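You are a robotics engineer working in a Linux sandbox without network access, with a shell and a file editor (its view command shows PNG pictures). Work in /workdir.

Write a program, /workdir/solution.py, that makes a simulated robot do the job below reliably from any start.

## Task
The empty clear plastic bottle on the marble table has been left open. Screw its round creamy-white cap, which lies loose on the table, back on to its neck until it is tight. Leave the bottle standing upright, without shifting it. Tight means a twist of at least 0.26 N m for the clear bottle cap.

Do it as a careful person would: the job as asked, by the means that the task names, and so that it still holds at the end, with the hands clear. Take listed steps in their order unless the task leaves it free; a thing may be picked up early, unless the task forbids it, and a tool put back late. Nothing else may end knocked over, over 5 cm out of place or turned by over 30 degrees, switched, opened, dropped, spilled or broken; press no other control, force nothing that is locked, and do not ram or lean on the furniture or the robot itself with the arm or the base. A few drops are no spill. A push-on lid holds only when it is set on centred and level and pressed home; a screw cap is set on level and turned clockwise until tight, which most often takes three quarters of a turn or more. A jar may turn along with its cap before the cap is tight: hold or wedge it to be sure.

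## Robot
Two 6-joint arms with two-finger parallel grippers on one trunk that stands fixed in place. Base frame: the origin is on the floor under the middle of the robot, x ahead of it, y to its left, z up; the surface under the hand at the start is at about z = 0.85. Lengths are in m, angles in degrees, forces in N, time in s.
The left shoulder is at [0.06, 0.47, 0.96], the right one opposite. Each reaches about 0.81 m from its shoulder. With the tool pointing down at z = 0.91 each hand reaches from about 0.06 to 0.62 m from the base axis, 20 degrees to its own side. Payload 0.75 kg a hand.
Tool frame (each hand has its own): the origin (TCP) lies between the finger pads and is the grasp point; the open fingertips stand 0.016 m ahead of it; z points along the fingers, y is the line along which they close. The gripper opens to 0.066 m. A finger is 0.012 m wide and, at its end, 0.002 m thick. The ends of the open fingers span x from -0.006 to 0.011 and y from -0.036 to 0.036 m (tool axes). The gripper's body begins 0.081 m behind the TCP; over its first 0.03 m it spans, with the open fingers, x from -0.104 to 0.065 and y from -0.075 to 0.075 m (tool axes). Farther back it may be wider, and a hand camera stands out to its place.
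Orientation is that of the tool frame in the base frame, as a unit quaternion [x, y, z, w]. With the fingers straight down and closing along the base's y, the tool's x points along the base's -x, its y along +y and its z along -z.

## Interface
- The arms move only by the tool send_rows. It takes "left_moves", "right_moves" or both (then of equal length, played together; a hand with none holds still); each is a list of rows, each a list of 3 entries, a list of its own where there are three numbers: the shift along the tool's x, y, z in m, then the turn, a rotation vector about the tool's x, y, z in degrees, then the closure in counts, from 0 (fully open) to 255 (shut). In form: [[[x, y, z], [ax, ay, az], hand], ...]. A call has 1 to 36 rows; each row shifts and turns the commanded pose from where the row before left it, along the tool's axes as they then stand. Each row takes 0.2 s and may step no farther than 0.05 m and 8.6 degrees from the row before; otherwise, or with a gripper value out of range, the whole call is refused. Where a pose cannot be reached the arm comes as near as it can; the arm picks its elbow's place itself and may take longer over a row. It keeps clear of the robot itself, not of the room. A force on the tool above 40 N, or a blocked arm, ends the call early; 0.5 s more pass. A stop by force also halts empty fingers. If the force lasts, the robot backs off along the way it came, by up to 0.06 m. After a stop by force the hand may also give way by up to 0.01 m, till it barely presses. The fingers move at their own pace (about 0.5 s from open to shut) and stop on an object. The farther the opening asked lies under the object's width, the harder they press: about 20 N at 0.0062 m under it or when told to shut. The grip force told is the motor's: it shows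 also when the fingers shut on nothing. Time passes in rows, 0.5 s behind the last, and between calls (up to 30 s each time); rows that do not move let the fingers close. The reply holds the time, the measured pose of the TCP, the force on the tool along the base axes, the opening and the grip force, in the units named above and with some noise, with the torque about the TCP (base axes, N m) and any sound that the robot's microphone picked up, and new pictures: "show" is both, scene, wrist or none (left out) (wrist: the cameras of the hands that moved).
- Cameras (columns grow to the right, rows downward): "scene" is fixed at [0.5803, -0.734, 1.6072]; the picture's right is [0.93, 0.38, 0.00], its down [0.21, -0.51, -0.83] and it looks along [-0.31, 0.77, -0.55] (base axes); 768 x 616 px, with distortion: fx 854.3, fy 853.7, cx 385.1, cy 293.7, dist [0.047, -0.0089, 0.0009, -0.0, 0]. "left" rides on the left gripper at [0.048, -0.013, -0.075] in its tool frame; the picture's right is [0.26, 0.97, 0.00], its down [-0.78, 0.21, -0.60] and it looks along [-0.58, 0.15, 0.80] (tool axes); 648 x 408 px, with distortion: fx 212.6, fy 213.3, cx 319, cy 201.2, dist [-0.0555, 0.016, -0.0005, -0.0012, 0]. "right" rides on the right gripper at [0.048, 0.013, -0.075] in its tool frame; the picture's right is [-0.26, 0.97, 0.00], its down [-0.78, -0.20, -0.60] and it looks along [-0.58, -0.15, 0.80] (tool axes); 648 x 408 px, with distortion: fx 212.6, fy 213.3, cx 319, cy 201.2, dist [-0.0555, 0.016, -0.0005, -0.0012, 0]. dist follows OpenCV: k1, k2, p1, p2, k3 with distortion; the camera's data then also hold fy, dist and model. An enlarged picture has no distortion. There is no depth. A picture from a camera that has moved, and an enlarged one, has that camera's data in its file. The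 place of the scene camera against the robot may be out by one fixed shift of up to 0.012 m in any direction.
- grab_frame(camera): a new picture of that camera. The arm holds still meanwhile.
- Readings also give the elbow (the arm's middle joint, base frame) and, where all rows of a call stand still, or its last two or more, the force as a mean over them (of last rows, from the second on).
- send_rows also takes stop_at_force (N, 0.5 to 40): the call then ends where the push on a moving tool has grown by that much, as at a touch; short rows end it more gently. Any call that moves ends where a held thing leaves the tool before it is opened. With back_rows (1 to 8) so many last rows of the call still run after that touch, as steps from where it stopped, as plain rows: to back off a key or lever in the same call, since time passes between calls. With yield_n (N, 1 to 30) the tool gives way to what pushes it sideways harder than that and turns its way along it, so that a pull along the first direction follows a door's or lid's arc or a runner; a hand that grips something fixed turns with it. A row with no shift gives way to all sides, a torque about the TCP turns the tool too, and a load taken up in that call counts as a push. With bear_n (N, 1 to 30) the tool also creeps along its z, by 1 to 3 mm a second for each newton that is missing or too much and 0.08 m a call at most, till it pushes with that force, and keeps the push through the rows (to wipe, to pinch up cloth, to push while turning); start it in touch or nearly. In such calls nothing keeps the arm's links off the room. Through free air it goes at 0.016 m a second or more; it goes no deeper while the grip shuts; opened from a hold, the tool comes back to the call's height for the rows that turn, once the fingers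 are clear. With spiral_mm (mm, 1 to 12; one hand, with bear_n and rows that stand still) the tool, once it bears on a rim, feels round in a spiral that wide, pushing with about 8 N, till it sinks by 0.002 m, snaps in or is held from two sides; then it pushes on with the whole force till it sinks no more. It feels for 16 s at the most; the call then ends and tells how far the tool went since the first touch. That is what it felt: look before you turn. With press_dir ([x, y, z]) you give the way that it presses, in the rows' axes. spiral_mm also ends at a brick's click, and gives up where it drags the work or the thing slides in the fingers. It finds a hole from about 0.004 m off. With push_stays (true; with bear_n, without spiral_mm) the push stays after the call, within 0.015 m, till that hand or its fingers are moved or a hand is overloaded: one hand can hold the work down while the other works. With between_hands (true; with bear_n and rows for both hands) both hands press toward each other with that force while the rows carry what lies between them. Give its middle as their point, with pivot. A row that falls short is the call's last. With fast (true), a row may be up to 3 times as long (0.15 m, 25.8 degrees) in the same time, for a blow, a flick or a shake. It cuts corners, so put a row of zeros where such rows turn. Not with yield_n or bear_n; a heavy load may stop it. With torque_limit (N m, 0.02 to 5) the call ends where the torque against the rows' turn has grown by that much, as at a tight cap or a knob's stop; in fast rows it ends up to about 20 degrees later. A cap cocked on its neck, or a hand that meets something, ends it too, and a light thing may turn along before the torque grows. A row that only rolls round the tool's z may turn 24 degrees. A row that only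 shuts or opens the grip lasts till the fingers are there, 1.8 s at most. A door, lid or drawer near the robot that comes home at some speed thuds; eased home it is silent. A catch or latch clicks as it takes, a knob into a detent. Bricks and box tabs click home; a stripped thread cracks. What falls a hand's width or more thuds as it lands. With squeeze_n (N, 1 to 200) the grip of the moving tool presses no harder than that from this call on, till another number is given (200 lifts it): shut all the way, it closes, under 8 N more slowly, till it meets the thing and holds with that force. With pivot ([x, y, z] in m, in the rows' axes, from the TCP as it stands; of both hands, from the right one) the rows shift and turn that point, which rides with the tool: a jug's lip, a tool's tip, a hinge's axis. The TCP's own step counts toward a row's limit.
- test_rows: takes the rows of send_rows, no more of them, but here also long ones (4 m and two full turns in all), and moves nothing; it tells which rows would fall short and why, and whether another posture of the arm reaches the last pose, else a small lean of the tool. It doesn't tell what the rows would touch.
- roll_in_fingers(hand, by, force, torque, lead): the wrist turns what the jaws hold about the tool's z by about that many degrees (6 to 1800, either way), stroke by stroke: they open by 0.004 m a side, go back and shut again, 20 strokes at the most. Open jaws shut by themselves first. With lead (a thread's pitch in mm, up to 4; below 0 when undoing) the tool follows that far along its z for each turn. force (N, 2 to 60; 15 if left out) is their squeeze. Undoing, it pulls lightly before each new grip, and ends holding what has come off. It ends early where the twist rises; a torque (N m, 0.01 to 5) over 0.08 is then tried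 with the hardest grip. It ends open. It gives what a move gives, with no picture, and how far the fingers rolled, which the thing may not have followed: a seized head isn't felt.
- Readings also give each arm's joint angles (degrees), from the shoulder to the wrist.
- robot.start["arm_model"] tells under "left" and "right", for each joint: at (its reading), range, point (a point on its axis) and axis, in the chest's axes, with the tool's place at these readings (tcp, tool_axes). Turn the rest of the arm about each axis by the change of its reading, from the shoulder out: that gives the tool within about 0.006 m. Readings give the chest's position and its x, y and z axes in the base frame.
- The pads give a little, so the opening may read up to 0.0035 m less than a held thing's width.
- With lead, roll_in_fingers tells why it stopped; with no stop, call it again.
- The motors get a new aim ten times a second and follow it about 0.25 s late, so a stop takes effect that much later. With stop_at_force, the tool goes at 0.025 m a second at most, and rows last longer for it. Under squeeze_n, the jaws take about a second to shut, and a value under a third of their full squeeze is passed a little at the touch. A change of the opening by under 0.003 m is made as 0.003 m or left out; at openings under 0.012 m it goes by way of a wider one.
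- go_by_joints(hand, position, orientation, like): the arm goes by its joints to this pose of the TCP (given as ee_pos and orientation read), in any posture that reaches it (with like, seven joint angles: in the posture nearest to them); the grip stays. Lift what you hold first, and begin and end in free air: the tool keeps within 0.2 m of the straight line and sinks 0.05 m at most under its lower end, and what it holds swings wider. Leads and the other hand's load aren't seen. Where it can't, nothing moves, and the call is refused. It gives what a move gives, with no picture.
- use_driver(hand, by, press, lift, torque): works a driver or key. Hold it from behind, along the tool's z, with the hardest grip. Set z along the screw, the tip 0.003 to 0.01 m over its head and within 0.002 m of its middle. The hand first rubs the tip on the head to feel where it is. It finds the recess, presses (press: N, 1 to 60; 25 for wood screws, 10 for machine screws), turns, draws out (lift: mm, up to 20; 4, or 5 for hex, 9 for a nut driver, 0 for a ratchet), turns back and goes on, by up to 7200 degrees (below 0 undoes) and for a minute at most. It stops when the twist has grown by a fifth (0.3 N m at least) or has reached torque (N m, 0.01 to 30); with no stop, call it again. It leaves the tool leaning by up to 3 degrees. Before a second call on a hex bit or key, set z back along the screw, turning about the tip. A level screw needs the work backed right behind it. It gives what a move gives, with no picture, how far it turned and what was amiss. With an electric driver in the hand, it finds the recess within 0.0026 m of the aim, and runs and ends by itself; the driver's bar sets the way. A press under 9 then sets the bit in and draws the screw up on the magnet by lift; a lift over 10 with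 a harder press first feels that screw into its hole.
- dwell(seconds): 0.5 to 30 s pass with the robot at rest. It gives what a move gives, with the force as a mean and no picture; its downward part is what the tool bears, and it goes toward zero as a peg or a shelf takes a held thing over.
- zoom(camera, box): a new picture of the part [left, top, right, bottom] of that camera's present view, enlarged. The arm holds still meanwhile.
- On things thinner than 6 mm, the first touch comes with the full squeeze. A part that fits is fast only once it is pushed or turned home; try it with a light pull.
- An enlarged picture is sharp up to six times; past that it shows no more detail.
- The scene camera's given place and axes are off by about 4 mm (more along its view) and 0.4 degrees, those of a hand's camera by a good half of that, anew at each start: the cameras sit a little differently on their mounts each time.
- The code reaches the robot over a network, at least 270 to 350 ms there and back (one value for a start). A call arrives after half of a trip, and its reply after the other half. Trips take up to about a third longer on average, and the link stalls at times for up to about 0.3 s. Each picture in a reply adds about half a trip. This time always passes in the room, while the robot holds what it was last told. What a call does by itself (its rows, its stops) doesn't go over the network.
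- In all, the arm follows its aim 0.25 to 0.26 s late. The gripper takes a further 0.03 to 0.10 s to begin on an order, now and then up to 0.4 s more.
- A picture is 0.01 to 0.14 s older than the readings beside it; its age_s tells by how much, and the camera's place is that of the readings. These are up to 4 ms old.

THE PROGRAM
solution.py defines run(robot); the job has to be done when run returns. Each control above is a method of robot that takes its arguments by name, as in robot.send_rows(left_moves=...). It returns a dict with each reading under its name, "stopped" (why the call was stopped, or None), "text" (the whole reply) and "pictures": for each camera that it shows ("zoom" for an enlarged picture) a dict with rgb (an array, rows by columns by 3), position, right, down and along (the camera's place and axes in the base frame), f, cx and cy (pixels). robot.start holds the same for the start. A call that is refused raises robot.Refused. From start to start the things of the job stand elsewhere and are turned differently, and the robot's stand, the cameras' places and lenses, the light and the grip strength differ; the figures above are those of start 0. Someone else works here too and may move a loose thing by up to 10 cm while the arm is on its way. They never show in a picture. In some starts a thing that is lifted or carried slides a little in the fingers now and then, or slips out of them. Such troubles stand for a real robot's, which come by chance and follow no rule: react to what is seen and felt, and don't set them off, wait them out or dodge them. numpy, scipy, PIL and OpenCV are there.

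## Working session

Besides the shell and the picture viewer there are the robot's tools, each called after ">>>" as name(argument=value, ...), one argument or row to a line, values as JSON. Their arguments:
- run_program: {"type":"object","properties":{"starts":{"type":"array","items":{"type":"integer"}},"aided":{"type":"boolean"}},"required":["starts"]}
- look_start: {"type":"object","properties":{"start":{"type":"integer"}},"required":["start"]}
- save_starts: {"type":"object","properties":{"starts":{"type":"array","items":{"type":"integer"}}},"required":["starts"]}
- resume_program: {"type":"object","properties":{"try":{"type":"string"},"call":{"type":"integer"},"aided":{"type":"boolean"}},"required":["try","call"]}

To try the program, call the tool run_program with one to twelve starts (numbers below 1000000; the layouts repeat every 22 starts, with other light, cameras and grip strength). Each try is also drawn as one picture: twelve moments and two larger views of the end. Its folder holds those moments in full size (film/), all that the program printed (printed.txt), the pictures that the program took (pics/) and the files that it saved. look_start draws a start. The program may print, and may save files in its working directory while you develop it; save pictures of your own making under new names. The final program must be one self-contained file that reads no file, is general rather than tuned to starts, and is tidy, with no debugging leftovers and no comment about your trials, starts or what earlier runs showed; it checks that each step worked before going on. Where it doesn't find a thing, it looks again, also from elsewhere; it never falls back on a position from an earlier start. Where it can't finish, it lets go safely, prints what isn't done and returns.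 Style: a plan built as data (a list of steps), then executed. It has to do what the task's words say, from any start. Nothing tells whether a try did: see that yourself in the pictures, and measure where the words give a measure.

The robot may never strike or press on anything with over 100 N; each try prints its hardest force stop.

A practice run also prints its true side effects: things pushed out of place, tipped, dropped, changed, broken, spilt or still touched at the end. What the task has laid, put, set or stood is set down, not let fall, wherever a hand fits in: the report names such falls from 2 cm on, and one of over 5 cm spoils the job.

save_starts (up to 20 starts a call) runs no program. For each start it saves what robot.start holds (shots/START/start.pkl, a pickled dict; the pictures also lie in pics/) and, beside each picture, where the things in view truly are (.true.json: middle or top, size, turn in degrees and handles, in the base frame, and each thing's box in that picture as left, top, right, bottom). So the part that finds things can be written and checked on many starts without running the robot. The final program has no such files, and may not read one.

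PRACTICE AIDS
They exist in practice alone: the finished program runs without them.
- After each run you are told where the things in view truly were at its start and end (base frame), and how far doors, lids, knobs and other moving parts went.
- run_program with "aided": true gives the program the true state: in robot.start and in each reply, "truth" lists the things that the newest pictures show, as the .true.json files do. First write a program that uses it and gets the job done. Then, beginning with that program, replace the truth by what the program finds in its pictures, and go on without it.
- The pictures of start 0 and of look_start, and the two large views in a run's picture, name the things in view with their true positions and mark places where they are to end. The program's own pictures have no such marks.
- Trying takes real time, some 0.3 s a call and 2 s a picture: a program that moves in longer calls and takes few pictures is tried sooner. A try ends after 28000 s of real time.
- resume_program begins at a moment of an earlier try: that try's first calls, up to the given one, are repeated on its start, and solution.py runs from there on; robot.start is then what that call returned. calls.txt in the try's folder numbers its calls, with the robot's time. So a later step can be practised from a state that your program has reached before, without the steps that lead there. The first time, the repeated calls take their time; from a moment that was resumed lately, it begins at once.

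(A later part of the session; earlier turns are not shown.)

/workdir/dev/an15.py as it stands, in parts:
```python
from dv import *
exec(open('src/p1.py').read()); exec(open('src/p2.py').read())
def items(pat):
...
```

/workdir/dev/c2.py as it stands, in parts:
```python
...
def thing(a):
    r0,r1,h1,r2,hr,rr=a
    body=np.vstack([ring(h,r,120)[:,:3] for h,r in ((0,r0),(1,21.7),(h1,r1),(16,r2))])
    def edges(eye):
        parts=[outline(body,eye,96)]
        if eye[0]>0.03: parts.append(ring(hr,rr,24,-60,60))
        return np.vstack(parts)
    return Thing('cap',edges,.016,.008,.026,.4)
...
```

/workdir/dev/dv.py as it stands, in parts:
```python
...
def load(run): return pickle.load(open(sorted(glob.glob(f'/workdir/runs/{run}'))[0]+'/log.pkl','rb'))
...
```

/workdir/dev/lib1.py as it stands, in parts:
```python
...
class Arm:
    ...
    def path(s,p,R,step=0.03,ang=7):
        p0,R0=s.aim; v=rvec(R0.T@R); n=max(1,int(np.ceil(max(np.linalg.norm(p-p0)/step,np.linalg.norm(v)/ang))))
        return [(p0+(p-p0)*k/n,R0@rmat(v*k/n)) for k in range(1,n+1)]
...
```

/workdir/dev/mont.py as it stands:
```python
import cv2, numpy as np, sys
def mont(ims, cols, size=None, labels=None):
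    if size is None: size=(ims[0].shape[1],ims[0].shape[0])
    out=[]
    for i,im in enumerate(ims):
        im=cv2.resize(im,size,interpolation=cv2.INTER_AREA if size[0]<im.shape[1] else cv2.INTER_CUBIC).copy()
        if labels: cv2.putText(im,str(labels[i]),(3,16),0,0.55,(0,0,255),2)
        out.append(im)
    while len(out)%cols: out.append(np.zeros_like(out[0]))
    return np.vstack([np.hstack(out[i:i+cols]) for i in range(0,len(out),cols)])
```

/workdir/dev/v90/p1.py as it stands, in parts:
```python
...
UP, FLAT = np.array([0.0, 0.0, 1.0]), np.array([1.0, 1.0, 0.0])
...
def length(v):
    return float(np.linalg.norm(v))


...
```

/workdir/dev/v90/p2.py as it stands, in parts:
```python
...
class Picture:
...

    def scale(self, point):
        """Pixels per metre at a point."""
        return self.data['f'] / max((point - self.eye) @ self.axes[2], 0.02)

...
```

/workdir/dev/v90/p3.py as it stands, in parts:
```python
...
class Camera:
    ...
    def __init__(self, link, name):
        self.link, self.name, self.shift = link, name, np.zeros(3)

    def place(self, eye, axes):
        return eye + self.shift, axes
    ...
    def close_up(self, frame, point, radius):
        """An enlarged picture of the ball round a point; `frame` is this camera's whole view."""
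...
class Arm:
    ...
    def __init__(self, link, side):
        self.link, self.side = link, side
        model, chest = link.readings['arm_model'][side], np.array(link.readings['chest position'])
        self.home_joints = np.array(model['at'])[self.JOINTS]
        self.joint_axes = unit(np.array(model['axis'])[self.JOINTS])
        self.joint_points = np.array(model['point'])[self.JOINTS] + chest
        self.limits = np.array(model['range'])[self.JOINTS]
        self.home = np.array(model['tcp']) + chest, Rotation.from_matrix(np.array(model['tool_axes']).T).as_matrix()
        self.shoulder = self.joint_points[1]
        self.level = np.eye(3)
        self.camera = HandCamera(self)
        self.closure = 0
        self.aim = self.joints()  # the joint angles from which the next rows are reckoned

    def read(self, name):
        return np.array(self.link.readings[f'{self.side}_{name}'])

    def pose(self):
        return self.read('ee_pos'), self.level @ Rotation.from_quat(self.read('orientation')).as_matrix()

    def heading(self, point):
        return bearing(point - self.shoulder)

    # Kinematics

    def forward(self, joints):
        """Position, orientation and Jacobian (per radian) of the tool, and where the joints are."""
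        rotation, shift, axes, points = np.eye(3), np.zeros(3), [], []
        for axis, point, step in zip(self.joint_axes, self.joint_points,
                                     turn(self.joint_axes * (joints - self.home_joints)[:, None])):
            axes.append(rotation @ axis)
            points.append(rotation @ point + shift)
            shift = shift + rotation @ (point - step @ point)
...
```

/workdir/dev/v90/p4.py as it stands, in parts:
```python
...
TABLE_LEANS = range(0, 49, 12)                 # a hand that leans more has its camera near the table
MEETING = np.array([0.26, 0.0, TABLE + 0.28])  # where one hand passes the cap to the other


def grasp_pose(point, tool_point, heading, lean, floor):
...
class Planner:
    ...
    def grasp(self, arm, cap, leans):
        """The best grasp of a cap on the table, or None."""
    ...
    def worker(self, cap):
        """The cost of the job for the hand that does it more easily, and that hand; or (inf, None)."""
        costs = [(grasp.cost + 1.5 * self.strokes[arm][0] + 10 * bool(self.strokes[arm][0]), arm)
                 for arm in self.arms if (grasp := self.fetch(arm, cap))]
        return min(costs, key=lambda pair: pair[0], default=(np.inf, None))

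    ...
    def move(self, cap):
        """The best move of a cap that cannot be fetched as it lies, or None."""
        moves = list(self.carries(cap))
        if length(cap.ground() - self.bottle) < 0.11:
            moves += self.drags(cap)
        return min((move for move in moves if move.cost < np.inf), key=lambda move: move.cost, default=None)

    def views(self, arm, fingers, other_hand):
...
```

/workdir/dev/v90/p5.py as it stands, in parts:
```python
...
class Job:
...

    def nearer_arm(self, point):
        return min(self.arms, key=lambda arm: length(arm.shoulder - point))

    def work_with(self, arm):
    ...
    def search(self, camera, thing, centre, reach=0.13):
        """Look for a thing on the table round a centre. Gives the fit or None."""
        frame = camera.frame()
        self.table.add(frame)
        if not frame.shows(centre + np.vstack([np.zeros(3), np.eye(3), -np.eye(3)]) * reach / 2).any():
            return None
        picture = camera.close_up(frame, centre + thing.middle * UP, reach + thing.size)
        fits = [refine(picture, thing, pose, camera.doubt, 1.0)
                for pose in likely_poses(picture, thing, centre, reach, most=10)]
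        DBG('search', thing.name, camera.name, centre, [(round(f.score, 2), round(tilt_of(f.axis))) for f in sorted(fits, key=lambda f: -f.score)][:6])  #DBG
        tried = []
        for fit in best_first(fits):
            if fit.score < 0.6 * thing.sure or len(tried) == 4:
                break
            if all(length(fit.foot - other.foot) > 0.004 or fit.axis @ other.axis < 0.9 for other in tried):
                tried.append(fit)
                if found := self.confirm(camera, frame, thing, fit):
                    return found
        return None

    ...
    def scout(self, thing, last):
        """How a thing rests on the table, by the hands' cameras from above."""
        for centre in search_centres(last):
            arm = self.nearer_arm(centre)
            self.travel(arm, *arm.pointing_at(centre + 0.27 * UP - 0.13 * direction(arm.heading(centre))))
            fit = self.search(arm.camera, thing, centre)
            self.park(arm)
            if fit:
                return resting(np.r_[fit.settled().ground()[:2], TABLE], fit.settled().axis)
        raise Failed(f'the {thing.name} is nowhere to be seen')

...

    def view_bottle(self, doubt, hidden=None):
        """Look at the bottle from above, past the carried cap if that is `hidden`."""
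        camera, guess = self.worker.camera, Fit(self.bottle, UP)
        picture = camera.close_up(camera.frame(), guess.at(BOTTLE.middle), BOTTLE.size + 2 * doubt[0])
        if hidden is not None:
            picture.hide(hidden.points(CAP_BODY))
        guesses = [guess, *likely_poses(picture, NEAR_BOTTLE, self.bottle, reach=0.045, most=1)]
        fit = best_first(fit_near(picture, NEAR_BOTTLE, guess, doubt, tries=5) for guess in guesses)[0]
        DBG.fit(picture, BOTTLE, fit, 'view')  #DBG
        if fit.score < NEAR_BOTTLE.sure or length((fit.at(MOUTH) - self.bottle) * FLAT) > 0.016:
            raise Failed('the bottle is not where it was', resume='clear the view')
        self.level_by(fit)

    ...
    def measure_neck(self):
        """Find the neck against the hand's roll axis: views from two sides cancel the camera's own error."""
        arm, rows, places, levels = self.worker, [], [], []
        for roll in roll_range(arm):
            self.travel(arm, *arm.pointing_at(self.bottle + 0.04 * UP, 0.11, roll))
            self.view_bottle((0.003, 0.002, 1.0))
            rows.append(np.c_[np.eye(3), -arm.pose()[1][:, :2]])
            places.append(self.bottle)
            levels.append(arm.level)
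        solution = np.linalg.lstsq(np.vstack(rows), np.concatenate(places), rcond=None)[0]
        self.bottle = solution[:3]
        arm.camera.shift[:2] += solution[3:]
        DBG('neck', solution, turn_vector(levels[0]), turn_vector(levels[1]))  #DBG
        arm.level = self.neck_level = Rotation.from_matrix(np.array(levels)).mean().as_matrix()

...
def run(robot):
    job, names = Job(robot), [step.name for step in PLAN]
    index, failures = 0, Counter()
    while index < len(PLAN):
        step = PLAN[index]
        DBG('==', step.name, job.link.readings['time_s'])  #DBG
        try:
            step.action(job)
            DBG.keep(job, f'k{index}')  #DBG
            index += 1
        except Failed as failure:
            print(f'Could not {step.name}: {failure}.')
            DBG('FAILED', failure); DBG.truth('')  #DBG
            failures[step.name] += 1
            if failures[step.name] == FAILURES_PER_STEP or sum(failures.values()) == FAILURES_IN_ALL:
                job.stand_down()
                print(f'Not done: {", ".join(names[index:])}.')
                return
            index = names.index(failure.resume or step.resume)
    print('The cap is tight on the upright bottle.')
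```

```bash
cd /workdir && python - <<'P'
def sub(f,a,b,n=1):
    s=open(f).read(); assert s.count(a)==n,(f,a,s.count(a)); open(f,'w').write(s.replace(a,b))
sub('src/p2.py','''    def scale(self, point):''','''    def glare(self):
        """From 0 to 1, how badly the picture is burnt out; a few bright patches do not count."""
        return float((self.data['rgb'].min(2) > 251).mean()) ** 2

    def scale(self, point):''')
sub('src/p3.py','''        self.link, self.name, self.shift = link, name, np.zeros(3)
''','''        self.link, self.name, self.shift = link, name, np.zeros(3)
        self.glare = 0.0  # of its last search of the table
''')
sub('src/p5.py','''        picture = camera.close_up(frame, centre + thing.middle * UP, reach + thing.size)
''','''        picture = camera.close_up(frame, centre + thing.middle * UP, reach + thing.size)
        camera.glare = picture.glare()
''')
sub('src/p5.py','''    def nearer_arm(self, point):
        return min(self.arms, key=lambda arm: length(arm.shoulder - point))
''','''    def onlooker(self, point):
        """The hand to look at a point: the nearer one, unless the white table dazzles its camera."""
        return min(self.arms, key=lambda arm: length(arm.shoulder - point) + arm.camera.glare)
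''')
sub('src/p5.py','self.nearer_arm(','self.onlooker(',2)
sub('src/p4.py','''        costs = [(grasp.cost + 1.5 * self.strokes[arm][0] + 10 * bool(self.strokes[arm][0]), arm)
''','''        costs = [(grasp.cost + 1.5 * self.strokes[arm][0] + 10 * bool(self.strokes[arm][0]) + BLIND * arm.camera.glare, arm)
''')
sub('src/p4.py','''        return min((move for move in moves if move.cost < np.inf), key=lambda move: move.cost, default=None)
''','''        moves = [replace(move, cost=move.cost + BLIND * move.arm.camera.glare) for move in moves if move.cost < np.inf]
        return min(moves, key=lambda move: move.cost, default=None)
''')
sub('src/p4.py','''where one hand passes the cap to the other
''','''where one hand passes the cap to the other
BLIND = 500                                    # the cost of working by a camera that is wholly dazzled
''')
P
dev/mk x1
```

```text
1782 solution.py
```

>>> run_program(
  starts=[195],
)

```text
start 195: the program ran to its end; ended at 306 s after 218 calls; force stops 0; side effects: none; picture: runs/092_start195/film.png
truly, at the start (base frame, m): clear bottle middle [0.302, 0.01, 0.906], turned 41.0 degrees; clear bottle cap middle [0.47, 0.01, 0.858], turned -90.0 degrees; scale tare button middle [0.544, 0.065, 0.869], slid to -0.0 (shut 0.0, open 0.002); steel plate middle [0.583, -0.203, 0.864], turned -90.0 degrees; steel plate middle [0.583, -0.202, 0.86], turned -90.0 degrees; clean paper cup middle [0.55, 0.3, 0.892], turned -80.0 degrees; scale middle [0.63, 0.12, 0.859], turned -90.0 degrees; mint-stained paper cup middle [0.544, -0.366, 0.892], turned -90.0 degrees; short stirring stick middle [0.55, -0.369, 0.896], turned -3.0 degrees
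truly, at the end (base frame, m): clear bottle middle [0.302, 0.013, 0.906], turned 42.0 degrees; clear bottle cap middle [0.302, 0.013, 0.957], turned -8.0 degrees; short stirring stick middle [0.55, -0.369, 0.896], turned -3.0 degrees; mint-stained paper cup middle [0.544, -0.366, 0.892], turned -90.0 degrees; clean paper cup middle [0.55, 0.3, 0.892], turned -80.0 degrees; clean paper cup middle [0.54, 0.395, 0.892], turned -125.0 degrees; steel plate middle [0.583, -0.203, 0.864], turned -90.0 degrees; steel plate middle [0.583, -0.202, 0.86], turned -90.0 degrees
truly, parts that move: scale tare button slides from 0 (shut) to 2 (open) mm: -0 at the start, -0 to -0 on the way, -0 at the end
The cap is tight on the upright bottle.
```

>>> resume_program(
  try="091_start195",
  call=16,
)

```text
start 195: the program ran to its end; ended at 400 s after 269 calls; force stops 0; side effects: none; picture: runs/093_start195/film.png
truly, at the start (base frame, m): clear bottle middle [0.302, 0.01, 0.906], turned 41.0 degrees; clear bottle cap middle [0.47, 0.01, 0.858], turned -90.0 degrees; scale tare button middle [0.544, 0.065, 0.869], slid to -0.0 (shut 0.0, open 0.002); steel plate middle [0.583, -0.203, 0.864], turned -90.0 degrees; steel plate middle [0.583, -0.202, 0.86], turned -90.0 degrees; clean paper cup middle [0.55, 0.3, 0.892], turned -80.0 degrees; scale middle [0.63, 0.12, 0.859], turned -90.0 degrees; mint-stained paper cup middle [0.544, -0.366, 0.892], turned -90.0 degrees; short stirring stick middle [0.55, -0.369, 0.896], turned -3.0 degrees
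truly, at the end (base frame, m): clear bottle middle [0.368, -0.009, 0.906], turned 39.0 degrees; clear bottle cap middle [0.368, -0.009, 0.957], turned 26.0 degrees; short stirring stick middle [0.55, -0.369, 0.896], turned -3.0 degrees; mint-stained paper cup middle [0.544, -0.366, 0.892], turned -90.0 degrees; clean paper cup middle [0.55, 0.3, 0.892], turned -80.0 degrees; clean paper cup middle [0.54, 0.395, 0.892], turned -125.0 degrees; steel plate middle [0.583, -0.203, 0.864], turned -90.0 degrees; steel plate middle [0.583, -0.202, 0.86], turned -90.0 degrees
truly, parts that move: scale tare button slides from 0 (shut) to 2 (open) mm: -0 at the start, -0 to -0 on the way, -0 at the end
Could not look the bottle over: the bottle is not where it was.
The cap is tight on the upright bottle.
```

```bash
cd /workdir && grep -e hands -e FAILED -e ' move ' -e grasp -e '== ' runs/093*/log.txt | cut -c1-170 | head -40
```

```text
[0] == clear the view 20.7
[2] == find the bottle 23.4
[19] == find the cap 38.5
[23] == choose the hands 38.5
[23] hands 64.4096007179874 right [0.4762 0.0108 0.85  ] [0. 0. 1.]
[23] == look the bottle over 38.5
[27] FAILED the bottle is not where it was
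[27] == clear the view 49.8
[29] == find the bottle 55.7
[42] == find the cap 70.0
[46] == choose the hands 70.0
[46] hands 69.49888999148162 left [0.4762 0.0108 0.85  ] [0. 0. 1.]
[46] == look the bottle over 70.0
[53] == measure the neck 82.3
[59] == line up the holding hand 96.5
[87] == pick up the cap 144.6
[91] grasp [  32.  -108.1   24. ] -48
[104] == carry the cap to the bottle 164.9
[111] == hold the bottle 173.4
[125] == set the cap on the neck 197.8
[147] == see that the cap sits level 218.5
[152] == screw the cap tight 225.4
[256] == let go 375.9
[263] == check the result 388.2
[265] == withdraw the hands 388.2
```

>>> run_program(
  starts=[199,200,201,202,203,204,205,206,207,208,209,210],
)

```text
start 199: the program ran to its end; ended at 320 s after 224 calls; force stops 0; side effects: none; picture: runs/094_start199/film.png
truly, at the start (base frame, m): clear bottle middle [0.268, -0.018, 0.906], turned -8.0 degrees; clear bottle cap middle [0.47, -0.04, 0.858], turned -90.0 degrees; scale tare button middle [0.544, 0.015, 0.869], slid to -0.0 (shut 0.0, open 0.002); clean paper cup middle [0.55, 0.25, 0.892], turned -80.0 degrees; steel plate middle [0.583, -0.253, 0.864], turned -90.0 degrees; steel plate middle [0.583, -0.252, 0.86], turned -90.0 degrees; clean paper cup middle [0.54, 0.345, 0.892], turned -125.0 degrees; scale middle [0.63, 0.07, 0.859], turned -90.0 degrees
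truly, at the end (base frame, m): clear bottle middle [0.268, -0.022, 0.906], turned -8.0 degrees; clear bottle cap middle [0.268, -0.022, 0.957], turned 9.0 degrees; clean paper cup middle [0.54, 0.345, 0.892], turned -125.0 degrees; clean paper cup middle [0.55, 0.25, 0.892], turned -80.0 degrees; short stirring stick middle [0.55, -0.419, 0.896], turned -3.0 degrees; mint-stained paper cup middle [0.544, -0.416, 0.892], turned -90.0 degrees; clean paper cup middle [0.55, 0.44, 0.892], turned -40.0 degrees; steel plate middle [0.583, -0.253, 0.864], turned -90.0 degrees; steel plate middle [0.583, -0.252, 0.86], turned -90.0 degrees
truly, parts that move: scale tare button slides from 0 (shut) to 2 (open) mm: -0 at the start, -0 to -0 on the way, -0 at the end
The cap is tight on the upright bottle.

start 200: the program ran to its end; ended at 297 s after 213 calls; force stops 0; side effects: none; picture: runs/094_start200/film.png
truly, at the start (base frame, m): clear bottle middle [0.288, -0.084, 0.906], turned -102.0 degrees; clear bottle cap middle [0.47, 0.06, 0.858], turned -90.0 degrees; scale tare button middle [0.544, 0.115, 0.869], slid to -0.0 (shut 0.0, open 0.002); steel plate middle [0.583, -0.153, 0.864], turned -90.0 degrees; steel plate middle [0.583, -0.152, 0.86], turned -90.0 degrees; short stirring stick middle [0.55, -0.319, 0.896], turned -3.0 degrees; mint-stained paper cup middle [0.545, -0.316, 0.892], turned -90.0 degrees; clean paper cup middle [0.55, 0.35, 0.892], turned -80.0 degrees; scale middle [0.63, 0.17, 0.859], turned -90.0 degrees
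truly, at the end (base frame, m): clear bottle middle [0.292, -0.087, 0.906], turned -103.0 degrees; clear bottle cap middle [0.292, -0.087, 0.957], turned 10.0 degrees; clean paper cup middle [0.55, 0.35, 0.892], turned -80.0 degrees; short stirring stick middle [0.55, -0.319, 0.896], turned -3.0 degrees; mint-stained paper cup middle [0.545, -0.316, 0.892], turned -90.0 degrees; clean paper cup middle [0.54, 0.445, 0.892], turned -125.0 degrees; scale tare button middle [0.544, 0.115, 0.869], slid to -0.0 (shut 0.0, open 0.002)
truly, parts that move: scale tare button slides from 0 (shut) to 2 (open) mm: -0 at the start, -0 to -0 on the way, -0 at the end
The cap is tight on the upright bottle.

start 201: the program ran to its end; ended at 397 s after 290 calls; force stops 0; side effects: none; picture: runs/094_start201/film.png
truly, at the start (base frame, m): clear bottle middle [0.425, -0.131, 0.906], turned 148.0 degrees; clear bottle cap middle [0.52, -0.04, 0.858], turned -90.0 degrees; scale tare button middle [0.594, 0.015, 0.869], slid to -0.0 (shut 0.0, open 0.002); clean paper cup middle [0.6, 0.25, 0.892], turned -80.0 degrees; steel plate middle [0.633, -0.253, 0.864], turned -90.0 degrees; steel plate middle [0.633, -0.252, 0.86], turned -90.0 degrees; short stirring stick middle [0.6, -0.419, 0.896], turned -3.0 degrees; mint-stained paper cup middle [0.595, -0.416, 0.892], turned -90.0 degrees; scale middle [0.68, 0.07, 0.859], turned -90.0 degrees
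truly, at the end (base frame, m): clear bottle middle [0.432, -0.076, 0.906], turned 148.0 degrees; clear bottle cap middle [0.432, -0.076, 0.957], turned -35.0 degrees; clean paper cup middle [0.59, 0.345, 0.892], turned -125.0 degrees; clean paper cup middle [0.6, 0.25, 0.892], turned -80.0 degrees
truly, parts that move: scale tare button slides from 0 (shut) to 2 (open) mm: -0 at the start, -0 to -0 on the way, -0 at the end
Could not find the bottle: the bottle is not where it was.
The cap is tight on the upright bottle.

start 202: the program ran to its end; ended at 271 s after 201 calls; force stops 0; side effects: none; picture: runs/094_start202/film.png
truly, at the start (base frame, m): clear bottle middle [0.365, 0.073, 0.906], turned 77.0 degrees; clean paper cup middle [0.55, 0.35, 0.892], turned -80.0 degrees; clean paper cup middle [0.54, 0.445, 0.892], turned -125.0 degrees; clear bottle cap middle [0.47, 0.06, 0.858], turned -90.0 degrees; scale tare button middle [0.544, 0.115, 0.869], slid to -0.0 (shut 0.0, open 0.002); scale middle [0.63, 0.17, 0.859], turned -90.0 degrees; clean paper cup middle [0.55, 0.54, 0.892], turned -40.0 degrees; clean stirring stick middle [0.675, 0.37, 0.855], turned -88.0 degrees; steel plate middle [0.583, -0.153, 0.864], turned -90.0 degrees; steel plate middle [0.583, -0.152, 0.86], turned -90.0 degrees; clean stirring stick middle [0.693, 0.367, 0.855], turned -90.0 degrees; clean stirring stick middle [0.711, 0.372, 0.855], turned -92.0 degrees; stick tray middle [0.72, 0.37, 0.856], turned -90.0 degrees; clean stirring stick middle [0.729, 0.371, 0.855], turned -89.0 degrees; mint-stained paper cup middle [0.544, -0.316, 0.892], turned -90.0 degrees; short stirring stick middle [0.55, -0.319, 0.896], turned -3.0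 degrees
truly, at the end (base frame, m): clear bottle middle [0.371, 0.073, 0.906], turned 77.0 degrees; clear bottle cap middle [0.371, 0.073, 0.957], turned -7.0 degrees; short stirring stick middle [0.55, -0.319, 0.896], turned -3.0 degrees; mint-stained paper cup middle [0.544, -0.316, 0.892], turned -90.0 degrees; clean paper cup middle [0.55, 0.35, 0.892], turned -80.0 degrees; clean paper cup middle [0.54, 0.445, 0.892], turned -125.0 degrees; scale tare button middle [0.544, 0.115, 0.869], slid to -0.0 (shut 0.0, open 0.002); steel plate middle [0.583, -0.153, 0.864], turned -90.0 degrees; steel plate middle [0.583, -0.152, 0.86], turned -90.0 degrees
truly, parts that move: scale tare button slides from 0 (shut) to 2 (open) mm: -0 at the start, -0 to -0 on the way, -0 at the end
The cap is tight on the upright bottle.

start 203: the program ran to its end; ended at 274 s after 198 calls; force stops 0; side effects: none; picture: runs/094_start203/film.png
truly, at the start (base frame, m): clear bottle middle [0.354, -0.072, 0.906], turned 2.0 degrees; clear bottle cap middle [0.47, -0.04, 0.858], turned -90.0 degrees; scale tare button middle [0.544, 0.015, 0.869], slid to -0.0 (shut 0.0, open 0.002); steel plate middle [0.583, -0.253, 0.864], turned -90.0 degrees; steel plate middle [0.583, -0.252, 0.86], turned -90.0 degrees; clean paper cup middle [0.55, 0.25, 0.892], turned -80.0 degrees; mint-stained paper cup middle [0.544, -0.416, 0.892], turned -90.0 degrees; scale middle [0.63, 0.07, 0.859], turned -90.0 degrees; clean paper cup middle [0.54, 0.345, 0.892], turned -125.0 degrees; purple-stained paper cup middle [0.643, -0.383, 0.892], turned -90.0 degrees
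truly, at the end (base frame, m): clear bottle middle [0.354, -0.074, 0.906], turned 2.0 degrees; clear bottle cap middle [0.354, -0.074, 0.957], turned -16.0 degrees; clean paper cup middle [0.54, 0.345, 0.892], turned -125.0 degrees; clean paper cup middle [0.55, 0.25, 0.892], turned -80.0 degrees; short stirring stick middle [0.55, -0.419, 0.896], turned -3.0 degrees; mint-stained paper cup middle [0.544, -0.416, 0.892], turned -90.0 degrees; clean paper cup middle [0.55, 0.44, 0.892], turned -40.0 degrees; steel plate middle [0.583, -0.253, 0.864], turned -90.0 degrees; steel plate middle [0.583, -0.252, 0.86], turned -90.0 degrees
truly, parts that move: scale tare button slides from 0 (shut) to 2 (open) mm: -0 at the start, -0 to -0 on the way, -0 at the end
The cap is tight on the upright bottle.

start 204: the program ran to its end; ended at 306 s after 211 calls; force stops 0; side effects: none; picture: runs/094_start204/film.png
truly, at the start (base frame, m): clear bottle middle [0.372, 0.06, 0.906], turned -43.0 degrees; clear bottle cap middle [0.52, 0.01, 0.858], turned -90.0 degrees; scale tare button middle [0.594, 0.065, 0.869], slid to -0.0 (shut 0.0, open 0.002); clean paper cup middle [0.6, 0.3, 0.892], turned -80.0 degrees; clean paper cup middle [0.59, 0.395, 0.892], turned -125.0 degrees; scale middle [0.68, 0.12, 0.859], turned -90.0 degrees; steel plate middle [0.633, -0.203, 0.864], turned -90.0 degrees; steel plate middle [0.633, -0.202, 0.86], turned -90.0 degrees
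truly, at the end (base frame, m): clear bottle middle [0.373, 0.063, 0.906], turned -44.0 degrees; clear bottle cap middle [0.373, 0.063, 0.957], turned -24.0 degrees; short stirring stick middle [0.6, -0.369, 0.896], turned -3.0 degrees; mint-stained paper cup middle [0.594, -0.366, 0.892], turned -90.0 degrees; clean paper cup middle [0.6, 0.3, 0.892], turned -80.0 degrees; clean paper cup middle [0.59, 0.395, 0.892], turned -125.0 degrees
truly, parts that move: scale tare button slides from 0 (shut) to 2 (open) mm: -0 at the start, -0 to -0 on the way, -0 at the end
The cap is tight on the upright bottle.

start 205: the program ran to its end; ended at 311 s after 218 calls; force stops 0; side effects: none; picture: runs/094_start205/film.png
truly, at the start (base frame, m): clear bottle middle [0.313, -0.14, 0.906], turned -13.0 degrees; clear bottle cap middle [0.52, -0.04, 0.858], turned -90.0 degrees; scale tare button middle [0.594, 0.015, 0.869], slid to -0.0 (shut 0.0, open 0.002); short stirring stick middle [0.6, -0.419, 0.896], turned -3.0 degrees; mint-stained paper cup middle [0.594, -0.416, 0.892], turned -90.0 degrees; steel plate middle [0.633, -0.253, 0.864], turned -90.0 degrees; steel plate middle [0.633, -0.252, 0.86], turned -90.0 degrees; clean paper cup middle [0.6, 0.25, 0.892], turned -80.0 degrees; scale middle [0.68, 0.07, 0.859], turned -90.0 degrees
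truly, at the end (base frame, m): clear bottle middle [0.315, -0.143, 0.906], turned -16.0 degrees; clear bottle cap middle [0.315, -0.143, 0.957], turned 13.0 degrees; clean paper cup middle [0.59, 0.345, 0.892], turned -125.0 degrees; clean paper cup middle [0.6, 0.25, 0.892], turned -80.0 degrees; short stirring stick middle [0.6, -0.419, 0.896], turned -3.0 degrees; mint-stained paper cup middle [0.594, -0.416, 0.892], turned -90.0 degrees; clean paper cup middle [0.6, 0.44, 0.892], turned -40.0 degrees
truly, parts that move: scale tare button slides from 0 (shut) to 2 (open) mm: -0 at the start, -0 to -0 on the way, -0 at the end
The cap is tight on the upright bottle.

start 206: the program ran to its end; ended at 305 s after 219 calls; force stops 0; side effects: none; picture: runs/094_start206/film.png
truly, at the start (base frame, m): clear bottle middle [0.251, -0.014, 0.906], turned -170.0 degrees; clear bottle cap middle [0.47, 0.01, 0.858], turned -90.0 degrees; scale tare button middle [0.544, 0.065, 0.869], slid to -0.0 (shut 0.0, open 0.002); steel plate middle [0.583, -0.203, 0.864], turned -90.0 degrees; steel plate middle [0.583, -0.202, 0.86], turned -90.0 degrees; short stirring stick middle [0.55, -0.369, 0.896], turned -3.0 degrees; mint-stained paper cup middle [0.544, -0.366, 0.892], turned -90.0 degrees; clean paper cup middle [0.55, 0.3, 0.892], turned -80.0 degrees; scale middle [0.63, 0.12, 0.859], turned -90.0 degrees; purple-stained paper cup middle [0.643, -0.333, 0.892], turned -90.0 degrees; clean paper cup middle [0.54, 0.395, 0.892], turned -125.0 degrees; orange-stained paper cup middle [0.637, -0.406, 0.892], turned -90.0 degrees
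truly, at the end (base frame, m): clear bottle middle [0.297, 0.032, 0.906], turned -171.0 degrees; clear bottle cap middle [0.297, 0.032, 0.957], turned -11.0 degrees; clean paper cup middle [0.55, 0.3, 0.892], turned -80.0 degrees; short stirring stick middle [0.55, -0.369, 0.896], turned -3.0 degrees; clean paper cup middle [0.54, 0.395, 0.892], turned -125.0 degrees; mint-stained paper cup middle [0.544, -0.366, 0.892], turned -90.0 degrees; steel plate middle [0.583, -0.203, 0.864], turned -90.0 degrees; clean paper cup middle [0.55, 0.49, 0.892], turned -40.0 degrees; steel plate middle [0.583, -0.202, 0.86], turned -90.0 degrees
truly, parts that move: scale tare button slides from 0 (shut) to 2 (open) mm: -0 at the start, -0 to -0 on the way, -0 at the end
Could not find the bottle: the bottle is not where it was.
The cap is tight on the upright bottle.

start 207: the program ran to its end; ended at 284 s after 204 calls; force stops 0; side effects: none; picture: runs/094_start207/film.png
truly, at the start (base frame, m): clear bottle middle [0.281, -0.053, 0.906], turned 28.0 degrees; clear bottle cap middle [0.47, 0.06, 0.858], turned -90.0 degrees; short stirring stick middle [0.55, -0.319, 0.896], turned -3.0 degrees; mint-stained paper cup middle [0.544, -0.316, 0.892], turned -90.0 degrees; scale tare button middle [0.544, 0.115, 0.869], slid to -0.0 (shut 0.0, open 0.002); steel plate middle [0.583, -0.153, 0.864], turned -90.0 degrees; steel plate middle [0.583, -0.152, 0.86], turned -90.0 degrees; purple-stained paper cup middle [0.643, -0.283, 0.892], turned -90.0 degrees; clean paper cup middle [0.55, 0.35, 0.892], turned -80.0 degrees; scale middle [0.63, 0.17, 0.859], turned -90.0 degrees; orange-stained paper cup middle [0.637, -0.356, 0.892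], turned -90.0 degrees; marbled stirring stick middle [0.691, -0.324, 0.906], turned 157.0 degrees
truly, at the end (base frame, m): clear bottle middle [0.284, -0.056, 0.906], turned 28.0 degrees; clear bottle cap middle [0.284, -0.056, 0.957], turned -2.0 degrees; clean paper cup middle [0.55, 0.35, 0.892], turned -80.0 degrees; short stirring stick middle [0.55, -0.319, 0.896], turned -3.0 degrees; mint-stained paper cup middle [0.544, -0.316, 0.892], turned -90.0 degrees; clean paper cup middle [0.54, 0.445, 0.892], turned -125.0 degrees; scale tare button middle [0.544, 0.115, 0.869], slid to -0.0 (shut 0.0, open 0.002)
truly, parts that move: scale tare button slides from 0 (shut) to 2 (open) mm: -0 at the start, -0 to -0 on the way, -0 at the end
The cap is tight on the upright bottle.

start 208: the program ran to its end; ended at 286 s after 207 calls; force stops 0; side effects: none; picture: runs/094_start208/film.png
truly, at the start (base frame, m): clear bottle middle [0.357, 0.051, 0.906], turned 88.0 degrees; clear bottle cap middle [0.47, 0.01, 0.858], turned -90.0 degrees; scale tare button middle [0.544, 0.065, 0.869], slid to -0.0 (shut 0.0, open 0.002); clean paper cup middle [0.55, 0.3, 0.892], turned -80.0 degrees; steel plate middle [0.583, -0.203, 0.864], turned -90.0 degrees; steel plate middle [0.583, -0.202, 0.86], turned -90.0 degrees; scale middle [0.63, 0.12, 0.859], turned -90.0 degrees; short stirring stick middle [0.55, -0.369, 0.896], turned -3.0 degrees; mint-stained paper cup middle [0.544, -0.366, 0.892], turned -90.0 degrees
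truly, at the end (base frame, m): clear bottle middle [0.417, 0.076, 0.906], turned 82.0 degrees; clear bottle cap middle [0.31, -0.05, 0.858], turned -121.0 degrees; mint-stained paper cup middle [0.544, -0.366, 0.892], turned -90.0 degrees; clean paper cup middle [0.55, 0.3, 0.892], turned -80.0 degrees; clean paper cup middle [0.54, 0.395, 0.892], turned -125.0 degrees; steel plate middle [0.583, -0.203, 0.864], turned -90.0 degrees; steel plate middle [0.583, -0.202, 0.86], turned -90.0 degrees
truly, parts that move: scale tare button slides from 0 (shut) to 2 (open) mm: -0 at the start, -0 to -0 on the way, -0 at the end
Could not find the bottle: the bottle is not where it was.
Could not measure the neck: the bottle is not where it was.
Could not measure the neck: the bottle is not where it was.
Could not measure the neck: the bottle is not where it was.
Could not measure the neck: the bottle is not where it was.
Could not measure the neck: the bottle is not where it was.
Not done: measure the neck, line up the holding hand, pick up the cap, carry the cap to the bottle, hold the bottle, set the cap on the neck, see that the cap sits level, screw the cap tight, let go, check the result, withdraw the hands.

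start 209: the program ran to its end; ended at 326 s after 229 calls; force stops 0; side effects: none; picture: runs/094_start209/film.png
truly, at the start (base frame, m): clear bottle middle [0.354, -0.112, 0.906], turned -106.0 degrees; clear bottle cap middle [0.47, -0.04, 0.858], turned -90.0 degrees; scale tare button middle [0.544, 0.015, 0.869], slid to -0.0 (shut 0.0, open 0.002); clean paper cup middle [0.55, 0.25, 0.892], turned -80.0 degrees; steel plate middle [0.583, -0.253, 0.864], turned -90.0 degrees; steel plate middle [0.583, -0.252, 0.86], turned -90.0 degrees; scale middle [0.63, 0.07, 0.859], turned -90.0 degrees; short stirring stick middle [0.55, -0.419, 0.896], turned -3.0 degrees; mint-stained paper cup middle [0.545, -0.416, 0.892], turned -90.0 degrees; clean paper cup middle [0.54, 0.345, 0.892], turned -125.0 degrees
truly, at the end (base frame, m): clear bottle middle [0.361, -0.111, 0.906], turned -106.0 degrees; clear bottle cap middle [0.361, -0.111, 0.957], turned -1.0 degrees; clean paper cup middle [0.54, 0.345, 0.892], turned -125.0 degrees; clean paper cup middle [0.55, 0.25, 0.892], turned -80.0 degrees; mint-stained paper cup middle [0.545, -0.416, 0.892], turned -90.0 degrees; clean paper cup middle [0.55, 0.44, 0.892], turned -40.0 degrees; steel plate middle [0.583, -0.253, 0.864], turned -90.0 degrees; steel plate middle [0.583, -0.252, 0.86], turned -90.0 degrees
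truly, parts that move: scale tare button slides from 0 (shut) to 2 (open) mm: -0 at the start, -0 to -0 on the way, -0 at the end
The cap is tight on the upright bottle.

start 210: the program ran to its end; ended at 268 s after 192 calls; force stops 0; side effects: none; picture: runs/094_start210/film.png
truly, at the start (base frame, m): clear bottle middle [0.287, 0.007, 0.906], turned -57.0 degrees; clear bottle cap middle [0.47, 0.06, 0.858], turned -90.0 degrees; scale tare button middle [0.544, 0.115, 0.869], slid to -0.0 (shut 0.0, open 0.002); steel plate middle [0.583, -0.153, 0.864], turned -90.0 degrees; steel plate middle [0.583, -0.152, 0.86], turned -90.0 degrees; short stirring stick middle [0.55, -0.319, 0.896], turned -3.0 degrees; mint-stained paper cup middle [0.544, -0.316, 0.892], turned -90.0 degrees; clean paper cup middle [0.55, 0.35, 0.892], turned -80.0 degrees; scale middle [0.63, 0.17, 0.859], turned -90.0 degrees
truly, at the end (base frame, m): clear bottle middle [0.292, 0.01, 0.906], turned -58.0 degrees; clear bottle cap middle [0.292, 0.01, 0.957], turned -15.0 degrees; short stirring stick middle [0.55, -0.319, 0.896], turned -3.0 degrees; mint-stained paper cup middle [0.544, -0.316, 0.892], turned -90.0 degrees; clean paper cup middle [0.55, 0.35, 0.892], turned -80.0 degrees; clean paper cup middle [0.54, 0.445, 0.892], turned -125.0 degrees; scale tare button middle [0.544, 0.115, 0.869], slid to -0.0 (shut 0.0, open 0.002); steel plate middle [0.583, -0.153, 0.864], turned -90.0 degrees; steel plate middle [0.583, -0.152, 0.86], turned -90.0 degrees
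truly, parts that move: scale tare button slides from 0 (shut) to 2 (open) mm: -0 at the start, -0 to -0 on the way, -0 at the end
The cap is tight on the upright bottle.
```

```bash
cd /workdir && grep -A7 -e '== measure' runs/094_start208/log.txt | grep -v -e settle -e KEEP -e '] T ' | sed -E 's/ +/ /g' | cut -c1-150 | head -24; python - <<'P'
import pickle
F=pickle.load(open('runs/094_start208/fits.pkl','rb'))
print([(j,f[0],f[1][7:]) for j,f in enumerate(F) if f[1].startswith('bottle')][8:30])
P
```

```text
[80] == measure the neck 104.7
[80] travel left 0 [0.043 0.025 0.025]
[83] fit bottle view 0.55 [0.415 0.0852 0.8427] [ 0.1 -0.3] 
[83] FAILED the bottle is not where it was
[83] == clear the view 111.8
[85] travel left 0 [0.08 0.08 0.1 ]
[86] travel right 0 [0.1 0.1 0.1]
--
[111] == measure the neck 146.2
[111] travel left 0 [0.043 0.025 0.025]
[114] fit bottle view 0.56 [0.4144 0.0853 0.8427] [ 0.2 -0.4] 
[114] FAILED the bottle is not where it was
[114] == clear the view 153.3
[115] travel left 0 [0.077 0.077 0.1 ]
[116] travel right 0 [0.1 0.1 0.1]
--
[141] == measure the neck 187.2
[141] travel left 0 [0.041 0.025 0.025]
[144] fit bottle view 0.57 [0.4148 0.0848 0.8424] [ 0. -0.2] 
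[144] FAILED the bottle is not where it was
[144] == clear the view 194.5
[145] travel left 0 [0.076 0.076 0.1 ]
[146] travel right 0 [0.1 0.1 0.1]
--
[(14, 77, '0.57'), (15, 80, '0.58'), (16, 83, '0.55'), (17, 90, '0.63'), (18, 95, '0.57'), (19, 98, '0.57'), (21, 108, '0.57'), (22, 111, '0.56'), (23, 114, '0.56'), (24, 120, '0.64'), (25, 125, '0.54'), (26, 128, '0.58'), (28, 138, '0.57'), (29, 141, '0.58'), (30, 144, '0.57'), (31, 150, '0.63'), (32, 155, '0.54'), (33, 158, '0.57'), (35, 168, '0.58'), (36, 171, '0.58'), (37, 174, '0.53'), (38, 180, '0.63')]
```

```bash
cd /workdir && awk '/^\[7[4-9]\]|^\[8[0-3]\]/' runs/094_start208/log.txt | cut -c1-150; grep -h '] neck' runs/09[014]*/log.txt | awk '{gsub(/[][]/," "); printf "%.1f ", 1000*sqrt($6*$6+$7*$7)}'; python - <<'P'
import sys,os; sys.path.insert(0,'/workdir/dev')
from dv import *
import re
# first fit of 'measure the neck' against the last of 'look the bottle over'
o=[]
for d in sorted(glob.glob('runs/09[014]*')+glob.glob('runs/086*')+glob.glob('runs/077*')+glob.glob('runs/06[45]*')):
    T=open(d+'/log.txt').read().split('\n'); last=None; on=0; r=[]
    for l in T:
        if '== measure' in l: on=2
        if 'fit bottle view' in l:
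            p=np.array(l.split('[')[2].split(']')[0].split(),float)
            if on: r.append(np.hypot(*(p-last)[:2])*1000); on-=1
            last=p
        if len(r)==2: break
    if r: o.append((round(max(r),1),d[5:]))
print(); print(sorted(o)[-12:])
P
```

```text
[76] search bottle left [0.4082 0.0806 0.8541] [(0.49, 1), (0.49, 0), (0.26, 9)]
[77] fit bottle left 0.57 [0.4253 0.0715 0.8436] [0.1 0. ] 
[77] travel left 0 [0.085 0.043 0.043]
[80] fit bottle view 0.58 [0.4255 0.0717 0.8432] [-0.  -0.1] 
[80] KEEP k4
[80] == measure the neck 104.7
[80] travel left 0 [0.043 0.025 0.025]
[83] fit bottle view 0.55 [0.415  0.0852 0.8427] [ 0.1 -0.3] 
[83] FAILED the bottle is not where it was
[83] T  
[83] == clear the view 111.8
2.3 1.6 1.9 0.7 0.5 4.4 0.9 6.0 0.9 0.7 3.6 2.1 2.4 1.3 1.2 2.9 0.3 2.4 1.6 3.4 0.6 1.4 3.1 1.6 2.0 1.3 2.2 0.1 2.6 1.1 4.1 2.4 4.0 0.7 
[(np.float64(8.5), '065_start148'), (np.float64(8.5), '086_start175'), (np.float64(8.5), '090_start180'), (np.float64(9.8), '094_start209'), (np.float64(11.0), '064_start138'), (np.float64(11.0), '077_start159'), (np.float64(11.5), '065_start147'), (np.float64(12.3), '090_start182'), (np.float64(17.5), '094_start208'), (np.float64(43.5), '077_start162'), (np.float64(67.8), '091_start187'), (np.float64(116.8), '077_start160')]
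```

```bash
cd /workdir && python - <<'P'
import sys,os; sys.path.insert(0,'/workdir/dev')
from dv import *
from collections import defaultdict
o=defaultdict(list)
for d in sorted(glob.glob('runs/09[014]*')+glob.glob('runs/086*')+glob.glob('runs/077*')+glob.glob('runs/06[45]*')):
    T=open(d+'/log.txt').read().split('\n'); last=None; step=''
    for l in T:
        if '] == ' in l: step=' '.join(l.split()[2:-1])
        if '] neck [' in l: last=np.array(l.split('[')[2].split(']')[0].split(),float)[:3]
        if 'fit bottle' in l and 'scene' not in l:
            p=np.array(l.split('[')[2].split(']')[0].split(),float)
            if 'view' in l and last is not None: o[step].append((round(float(np.hypot(*(p-last)[:2])*1000),1),float(l.split()[4]),d[-3:]))
            last=p
for k,v in o.items(): print(k,len(v),[(a,c) for a,b,c in sorted(v)[-7:]],'low scores',[(b,c) for a,b,c in sorted(v,key=lambda x:x[1])[:5]])
P
```

```text
look the bottle over 95 [(17.2, '135'), (25.5, '150'), (30.0, '134'), (38.5, '167'), (47.4, '141'), (52.3, '161'), (75.3, '157')] low scores [(0.14, '155'), (0.23, '134'), (0.25, '141'), (0.25, '161'), (0.26, '167')]
measure the neck 170 [(16.7, '208'), (16.9, '208'), (17.1, '208'), (17.4, '208'), (21.9, '187'), (34.3, '160'), (43.5, '162')] low scores [(0.09, '187'), (0.1, '160'), (0.23, '162'), (0.46, '163'), (0.46, '183')]
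line up the holding hand 350 [(8.4, '145'), (8.6, '174'), (8.6, '160'), (8.8, '196'), (9.1, '174'), (9.3, '152'), (9.6, '152')] low scores [(0.43, '199'), (0.44, '163'), (0.44, '206'), (0.45, '194'), (0.46, '150')]
carry the cap to the bottle 76 [(5.6, '199'), (5.9, '150'), (6.0, '178'), (7.4, '173'), (7.8, '189'), (7.8, '134'), (9.2, '172')] low scores [(0.32, '163'), (0.36, '150'), (0.39, '147'), (0.39, '169'), (0.39, '172')]
hold the bottle 76 [(5.4, '145'), (5.9, '179'), (6.2, '189'), (6.8, '156'), (7.6, '178'), (7.6, '200'), (9.8, '134')] low scores [(0.31, '163'), (0.35, '172'), (0.36, '147'), (0.36, '150'), (0.37, '169')]
set the cap on the neck 76 [(5.4, '154'), (5.7, '189'), (5.8, '188'), (6.3, '174'), (6.3, '142'), (6.5, '179'), (6.6, '158')] low scores [(0.29, '153'), (0.29, '163'), (0.31, '204'), (0.32, '169'), (0.32, '193')]
choose the hands 3 [(3.6, '201'), (9.9, '208'), (27.6, '156')] low scores [(0.26, '156'), (0.47, '208'), (0.52, '201')]
align the fixed camera 16 [(8.1, '165'), (8.8, '167'), (11.0, '173'), (13.1, '174'), (14.7, '166'), (25.7, '172'), (39.9, '171')] low scores [(0.27, '171'), (0.53, '167'), (0.59, '169'), (0.6, '166'), (0.6, '171')]
find the bottle 48 [(18.5, '179'), (25.0, '208'), (26.5, '194'), (35.1, '177'), (46.2, '201'), (55.9, '192'), (62.0, '206')] low scores [(0.14, '177'), (0.18, '192'), (0.18, '195'), (0.24, '201'), (0.24, '208')]
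```

```bash
cd /workdir && python - <<'P'
def sub(f,a,b,n=1):
    s=open(f).read(); assert s.count(a)==n,(f,a,s.count(a)); open(f,'w').write(s.replace(a,b))
sub('src/p5.py','''    def view_bottle(self, doubt, hidden=None):
        """Look at the bottle from above, past the carried cap if that is `hidden`."""''','''    def view_bottle(self, doubt, hidden=None, leeway=0.016):
        """Look at the bottle from above, past the carried cap if that is `hidden`; beyond `leeway` it has been moved."""''')
sub('src/p5.py','* FLAT) > 0.016:','* FLAT) > leeway:')
sub('src/p5.py','self.view_bottle((0.003, 0.002, 1.0))','self.view_bottle((0.003, 0.002, 1.0), leeway=0.032)')
P
dev/mk x1; grep -n "== clear" runs/094_start208/log.txt | head -3
```

```text
1782 solution.py
1:[0] == clear the view 0.0
15:[13] == clear the view 13.1
78:[83] == clear the view 111.8
```

>>> resume_program(
  try="094_start208",
  call=86,
)

```text
start 208: the program ran to its end; ended at 413 s after 207 calls; force stops 0; side effects: none; picture: runs/095_start208/film.png
truly, at the start (base frame, m): clear bottle middle [0.357, 0.051, 0.906], turned 88.0 degrees; clear bottle cap middle [0.47, 0.01, 0.858], turned -90.0 degrees; scale tare button middle [0.544, 0.065, 0.869], slid to -0.0 (shut 0.0, open 0.002); clean paper cup middle [0.55, 0.3, 0.892], turned -80.0 degrees; steel plate middle [0.583, -0.203, 0.864], turned -90.0 degrees; steel plate middle [0.583, -0.202, 0.86], turned -90.0 degrees; scale middle [0.63, 0.12, 0.859], turned -90.0 degrees; short stirring stick middle [0.55, -0.369, 0.896], turned -3.0 degrees; mint-stained paper cup middle [0.544, -0.366, 0.892], turned -90.0 degrees
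truly, at the end (base frame, m): clear bottle middle [0.423, 0.077, 0.906], turned 81.0 degrees; clear bottle cap middle [0.423, 0.077, 0.957], turned -11.0 degrees; mint-stained paper cup middle [0.544, -0.366, 0.892], turned -90.0 degrees; clean paper cup middle [0.55, 0.3, 0.892], turned -80.0 degrees; clean paper cup middle [0.54, 0.395, 0.892], turned -125.0 degrees; steel plate middle [0.583, -0.203, 0.864], turned -90.0 degrees; steel plate middle [0.583, -0.202, 0.86], turned -90.0 degrees
truly, parts that move: scale tare button slides from 0 (shut) to 2 (open) mm: -0 at the start, -0 to -0 on the way, -0 at the end
The cap is tight on the upright bottle.
```

```bash
cd /workdir && grep -e hands -e FAILED -e ' move ' -e grasp -e '] neck' -e 'T miss' -e fingers runs/095*/log.txt | cut -c1-170 | head -40
```

```text
[19] == choose the hands 138.9
[19] hands 9.000265301563065 left [ 0.3182 -0.0533  0.85  ] [0. 0. 1.]
[32] neck [ 0.4194  0.0775  0.8429  0.0081 -0.0007] [-3.217   1.2205 -0.0051] [-2.7526  1.2958  0.002 ]
[45] fingers 0.62 [0.62 0.66] [13.9  6.9 11.1] [-1.5  2.6  0.4]
[57] fingers 0.72 [0.72 0.75] [15.8  7.4 10.7] [0.1 3.  0.2]
[65] grasp [  9.  -63.7   9. ] -64
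[114] T miss [-0.1  0.5  5.4] piv -11  
[119] T miss [ 1.2  1.1 -1.4] piv -11  
[125] T miss [ 0.5 -0.3 -9.4] piv -13  
[203] == withdraw the hands 398.8
```

```bash
cd /workdir && python - <<'P'
def sub(f,a,b,n=1):
    s=open(f).read(); assert s.count(a)==n,(f,a,s.count(a)); open(f,'w').write(s.replace(a,b))
sub('src/p4.py','BLIND = 500                                    # the cost of working by a camera that is wholly dazzled\n','')
sub('src/p4.py','BLIND * arm.camera.glare','arm.handicap()')
sub('src/p4.py','BLIND * move.arm.camera.glare','move.arm.handicap()')
sub('src/p3.py','''        self.closure = 0
''','''        self.closure, self.failures = 0, 0
''')
sub('src/p3.py','''    # Kinematics
''','''    def handicap(self):
        """A cost for working with this hand if the white table dazzles its camera, or if it keeps failing."""
        return 500 * self.camera.glare + 20 * max(self.failures - 1, 0) ** 2

    # Kinematics
''')
sub('src/p5.py','''        """The hand to look at a point: the nearer one, unless the white table dazzles its camera."""
        return min(self.arms, key=lambda arm: length(arm.shoulder - point) + arm.camera.glare)
''','''        """The hand to look at a point: as a rule the nearer one."""
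        return min(self.arms, key=lambda arm: 400 * length(arm.shoulder - point) + arm.handicap())
''')
sub('src/p5.py','''            failures[step.name] += 1
''','''            failures[step.name] += 1
            job.worker.failures += 1
''')
P
dev/mk x1
```

```text
1786 solution.py
```

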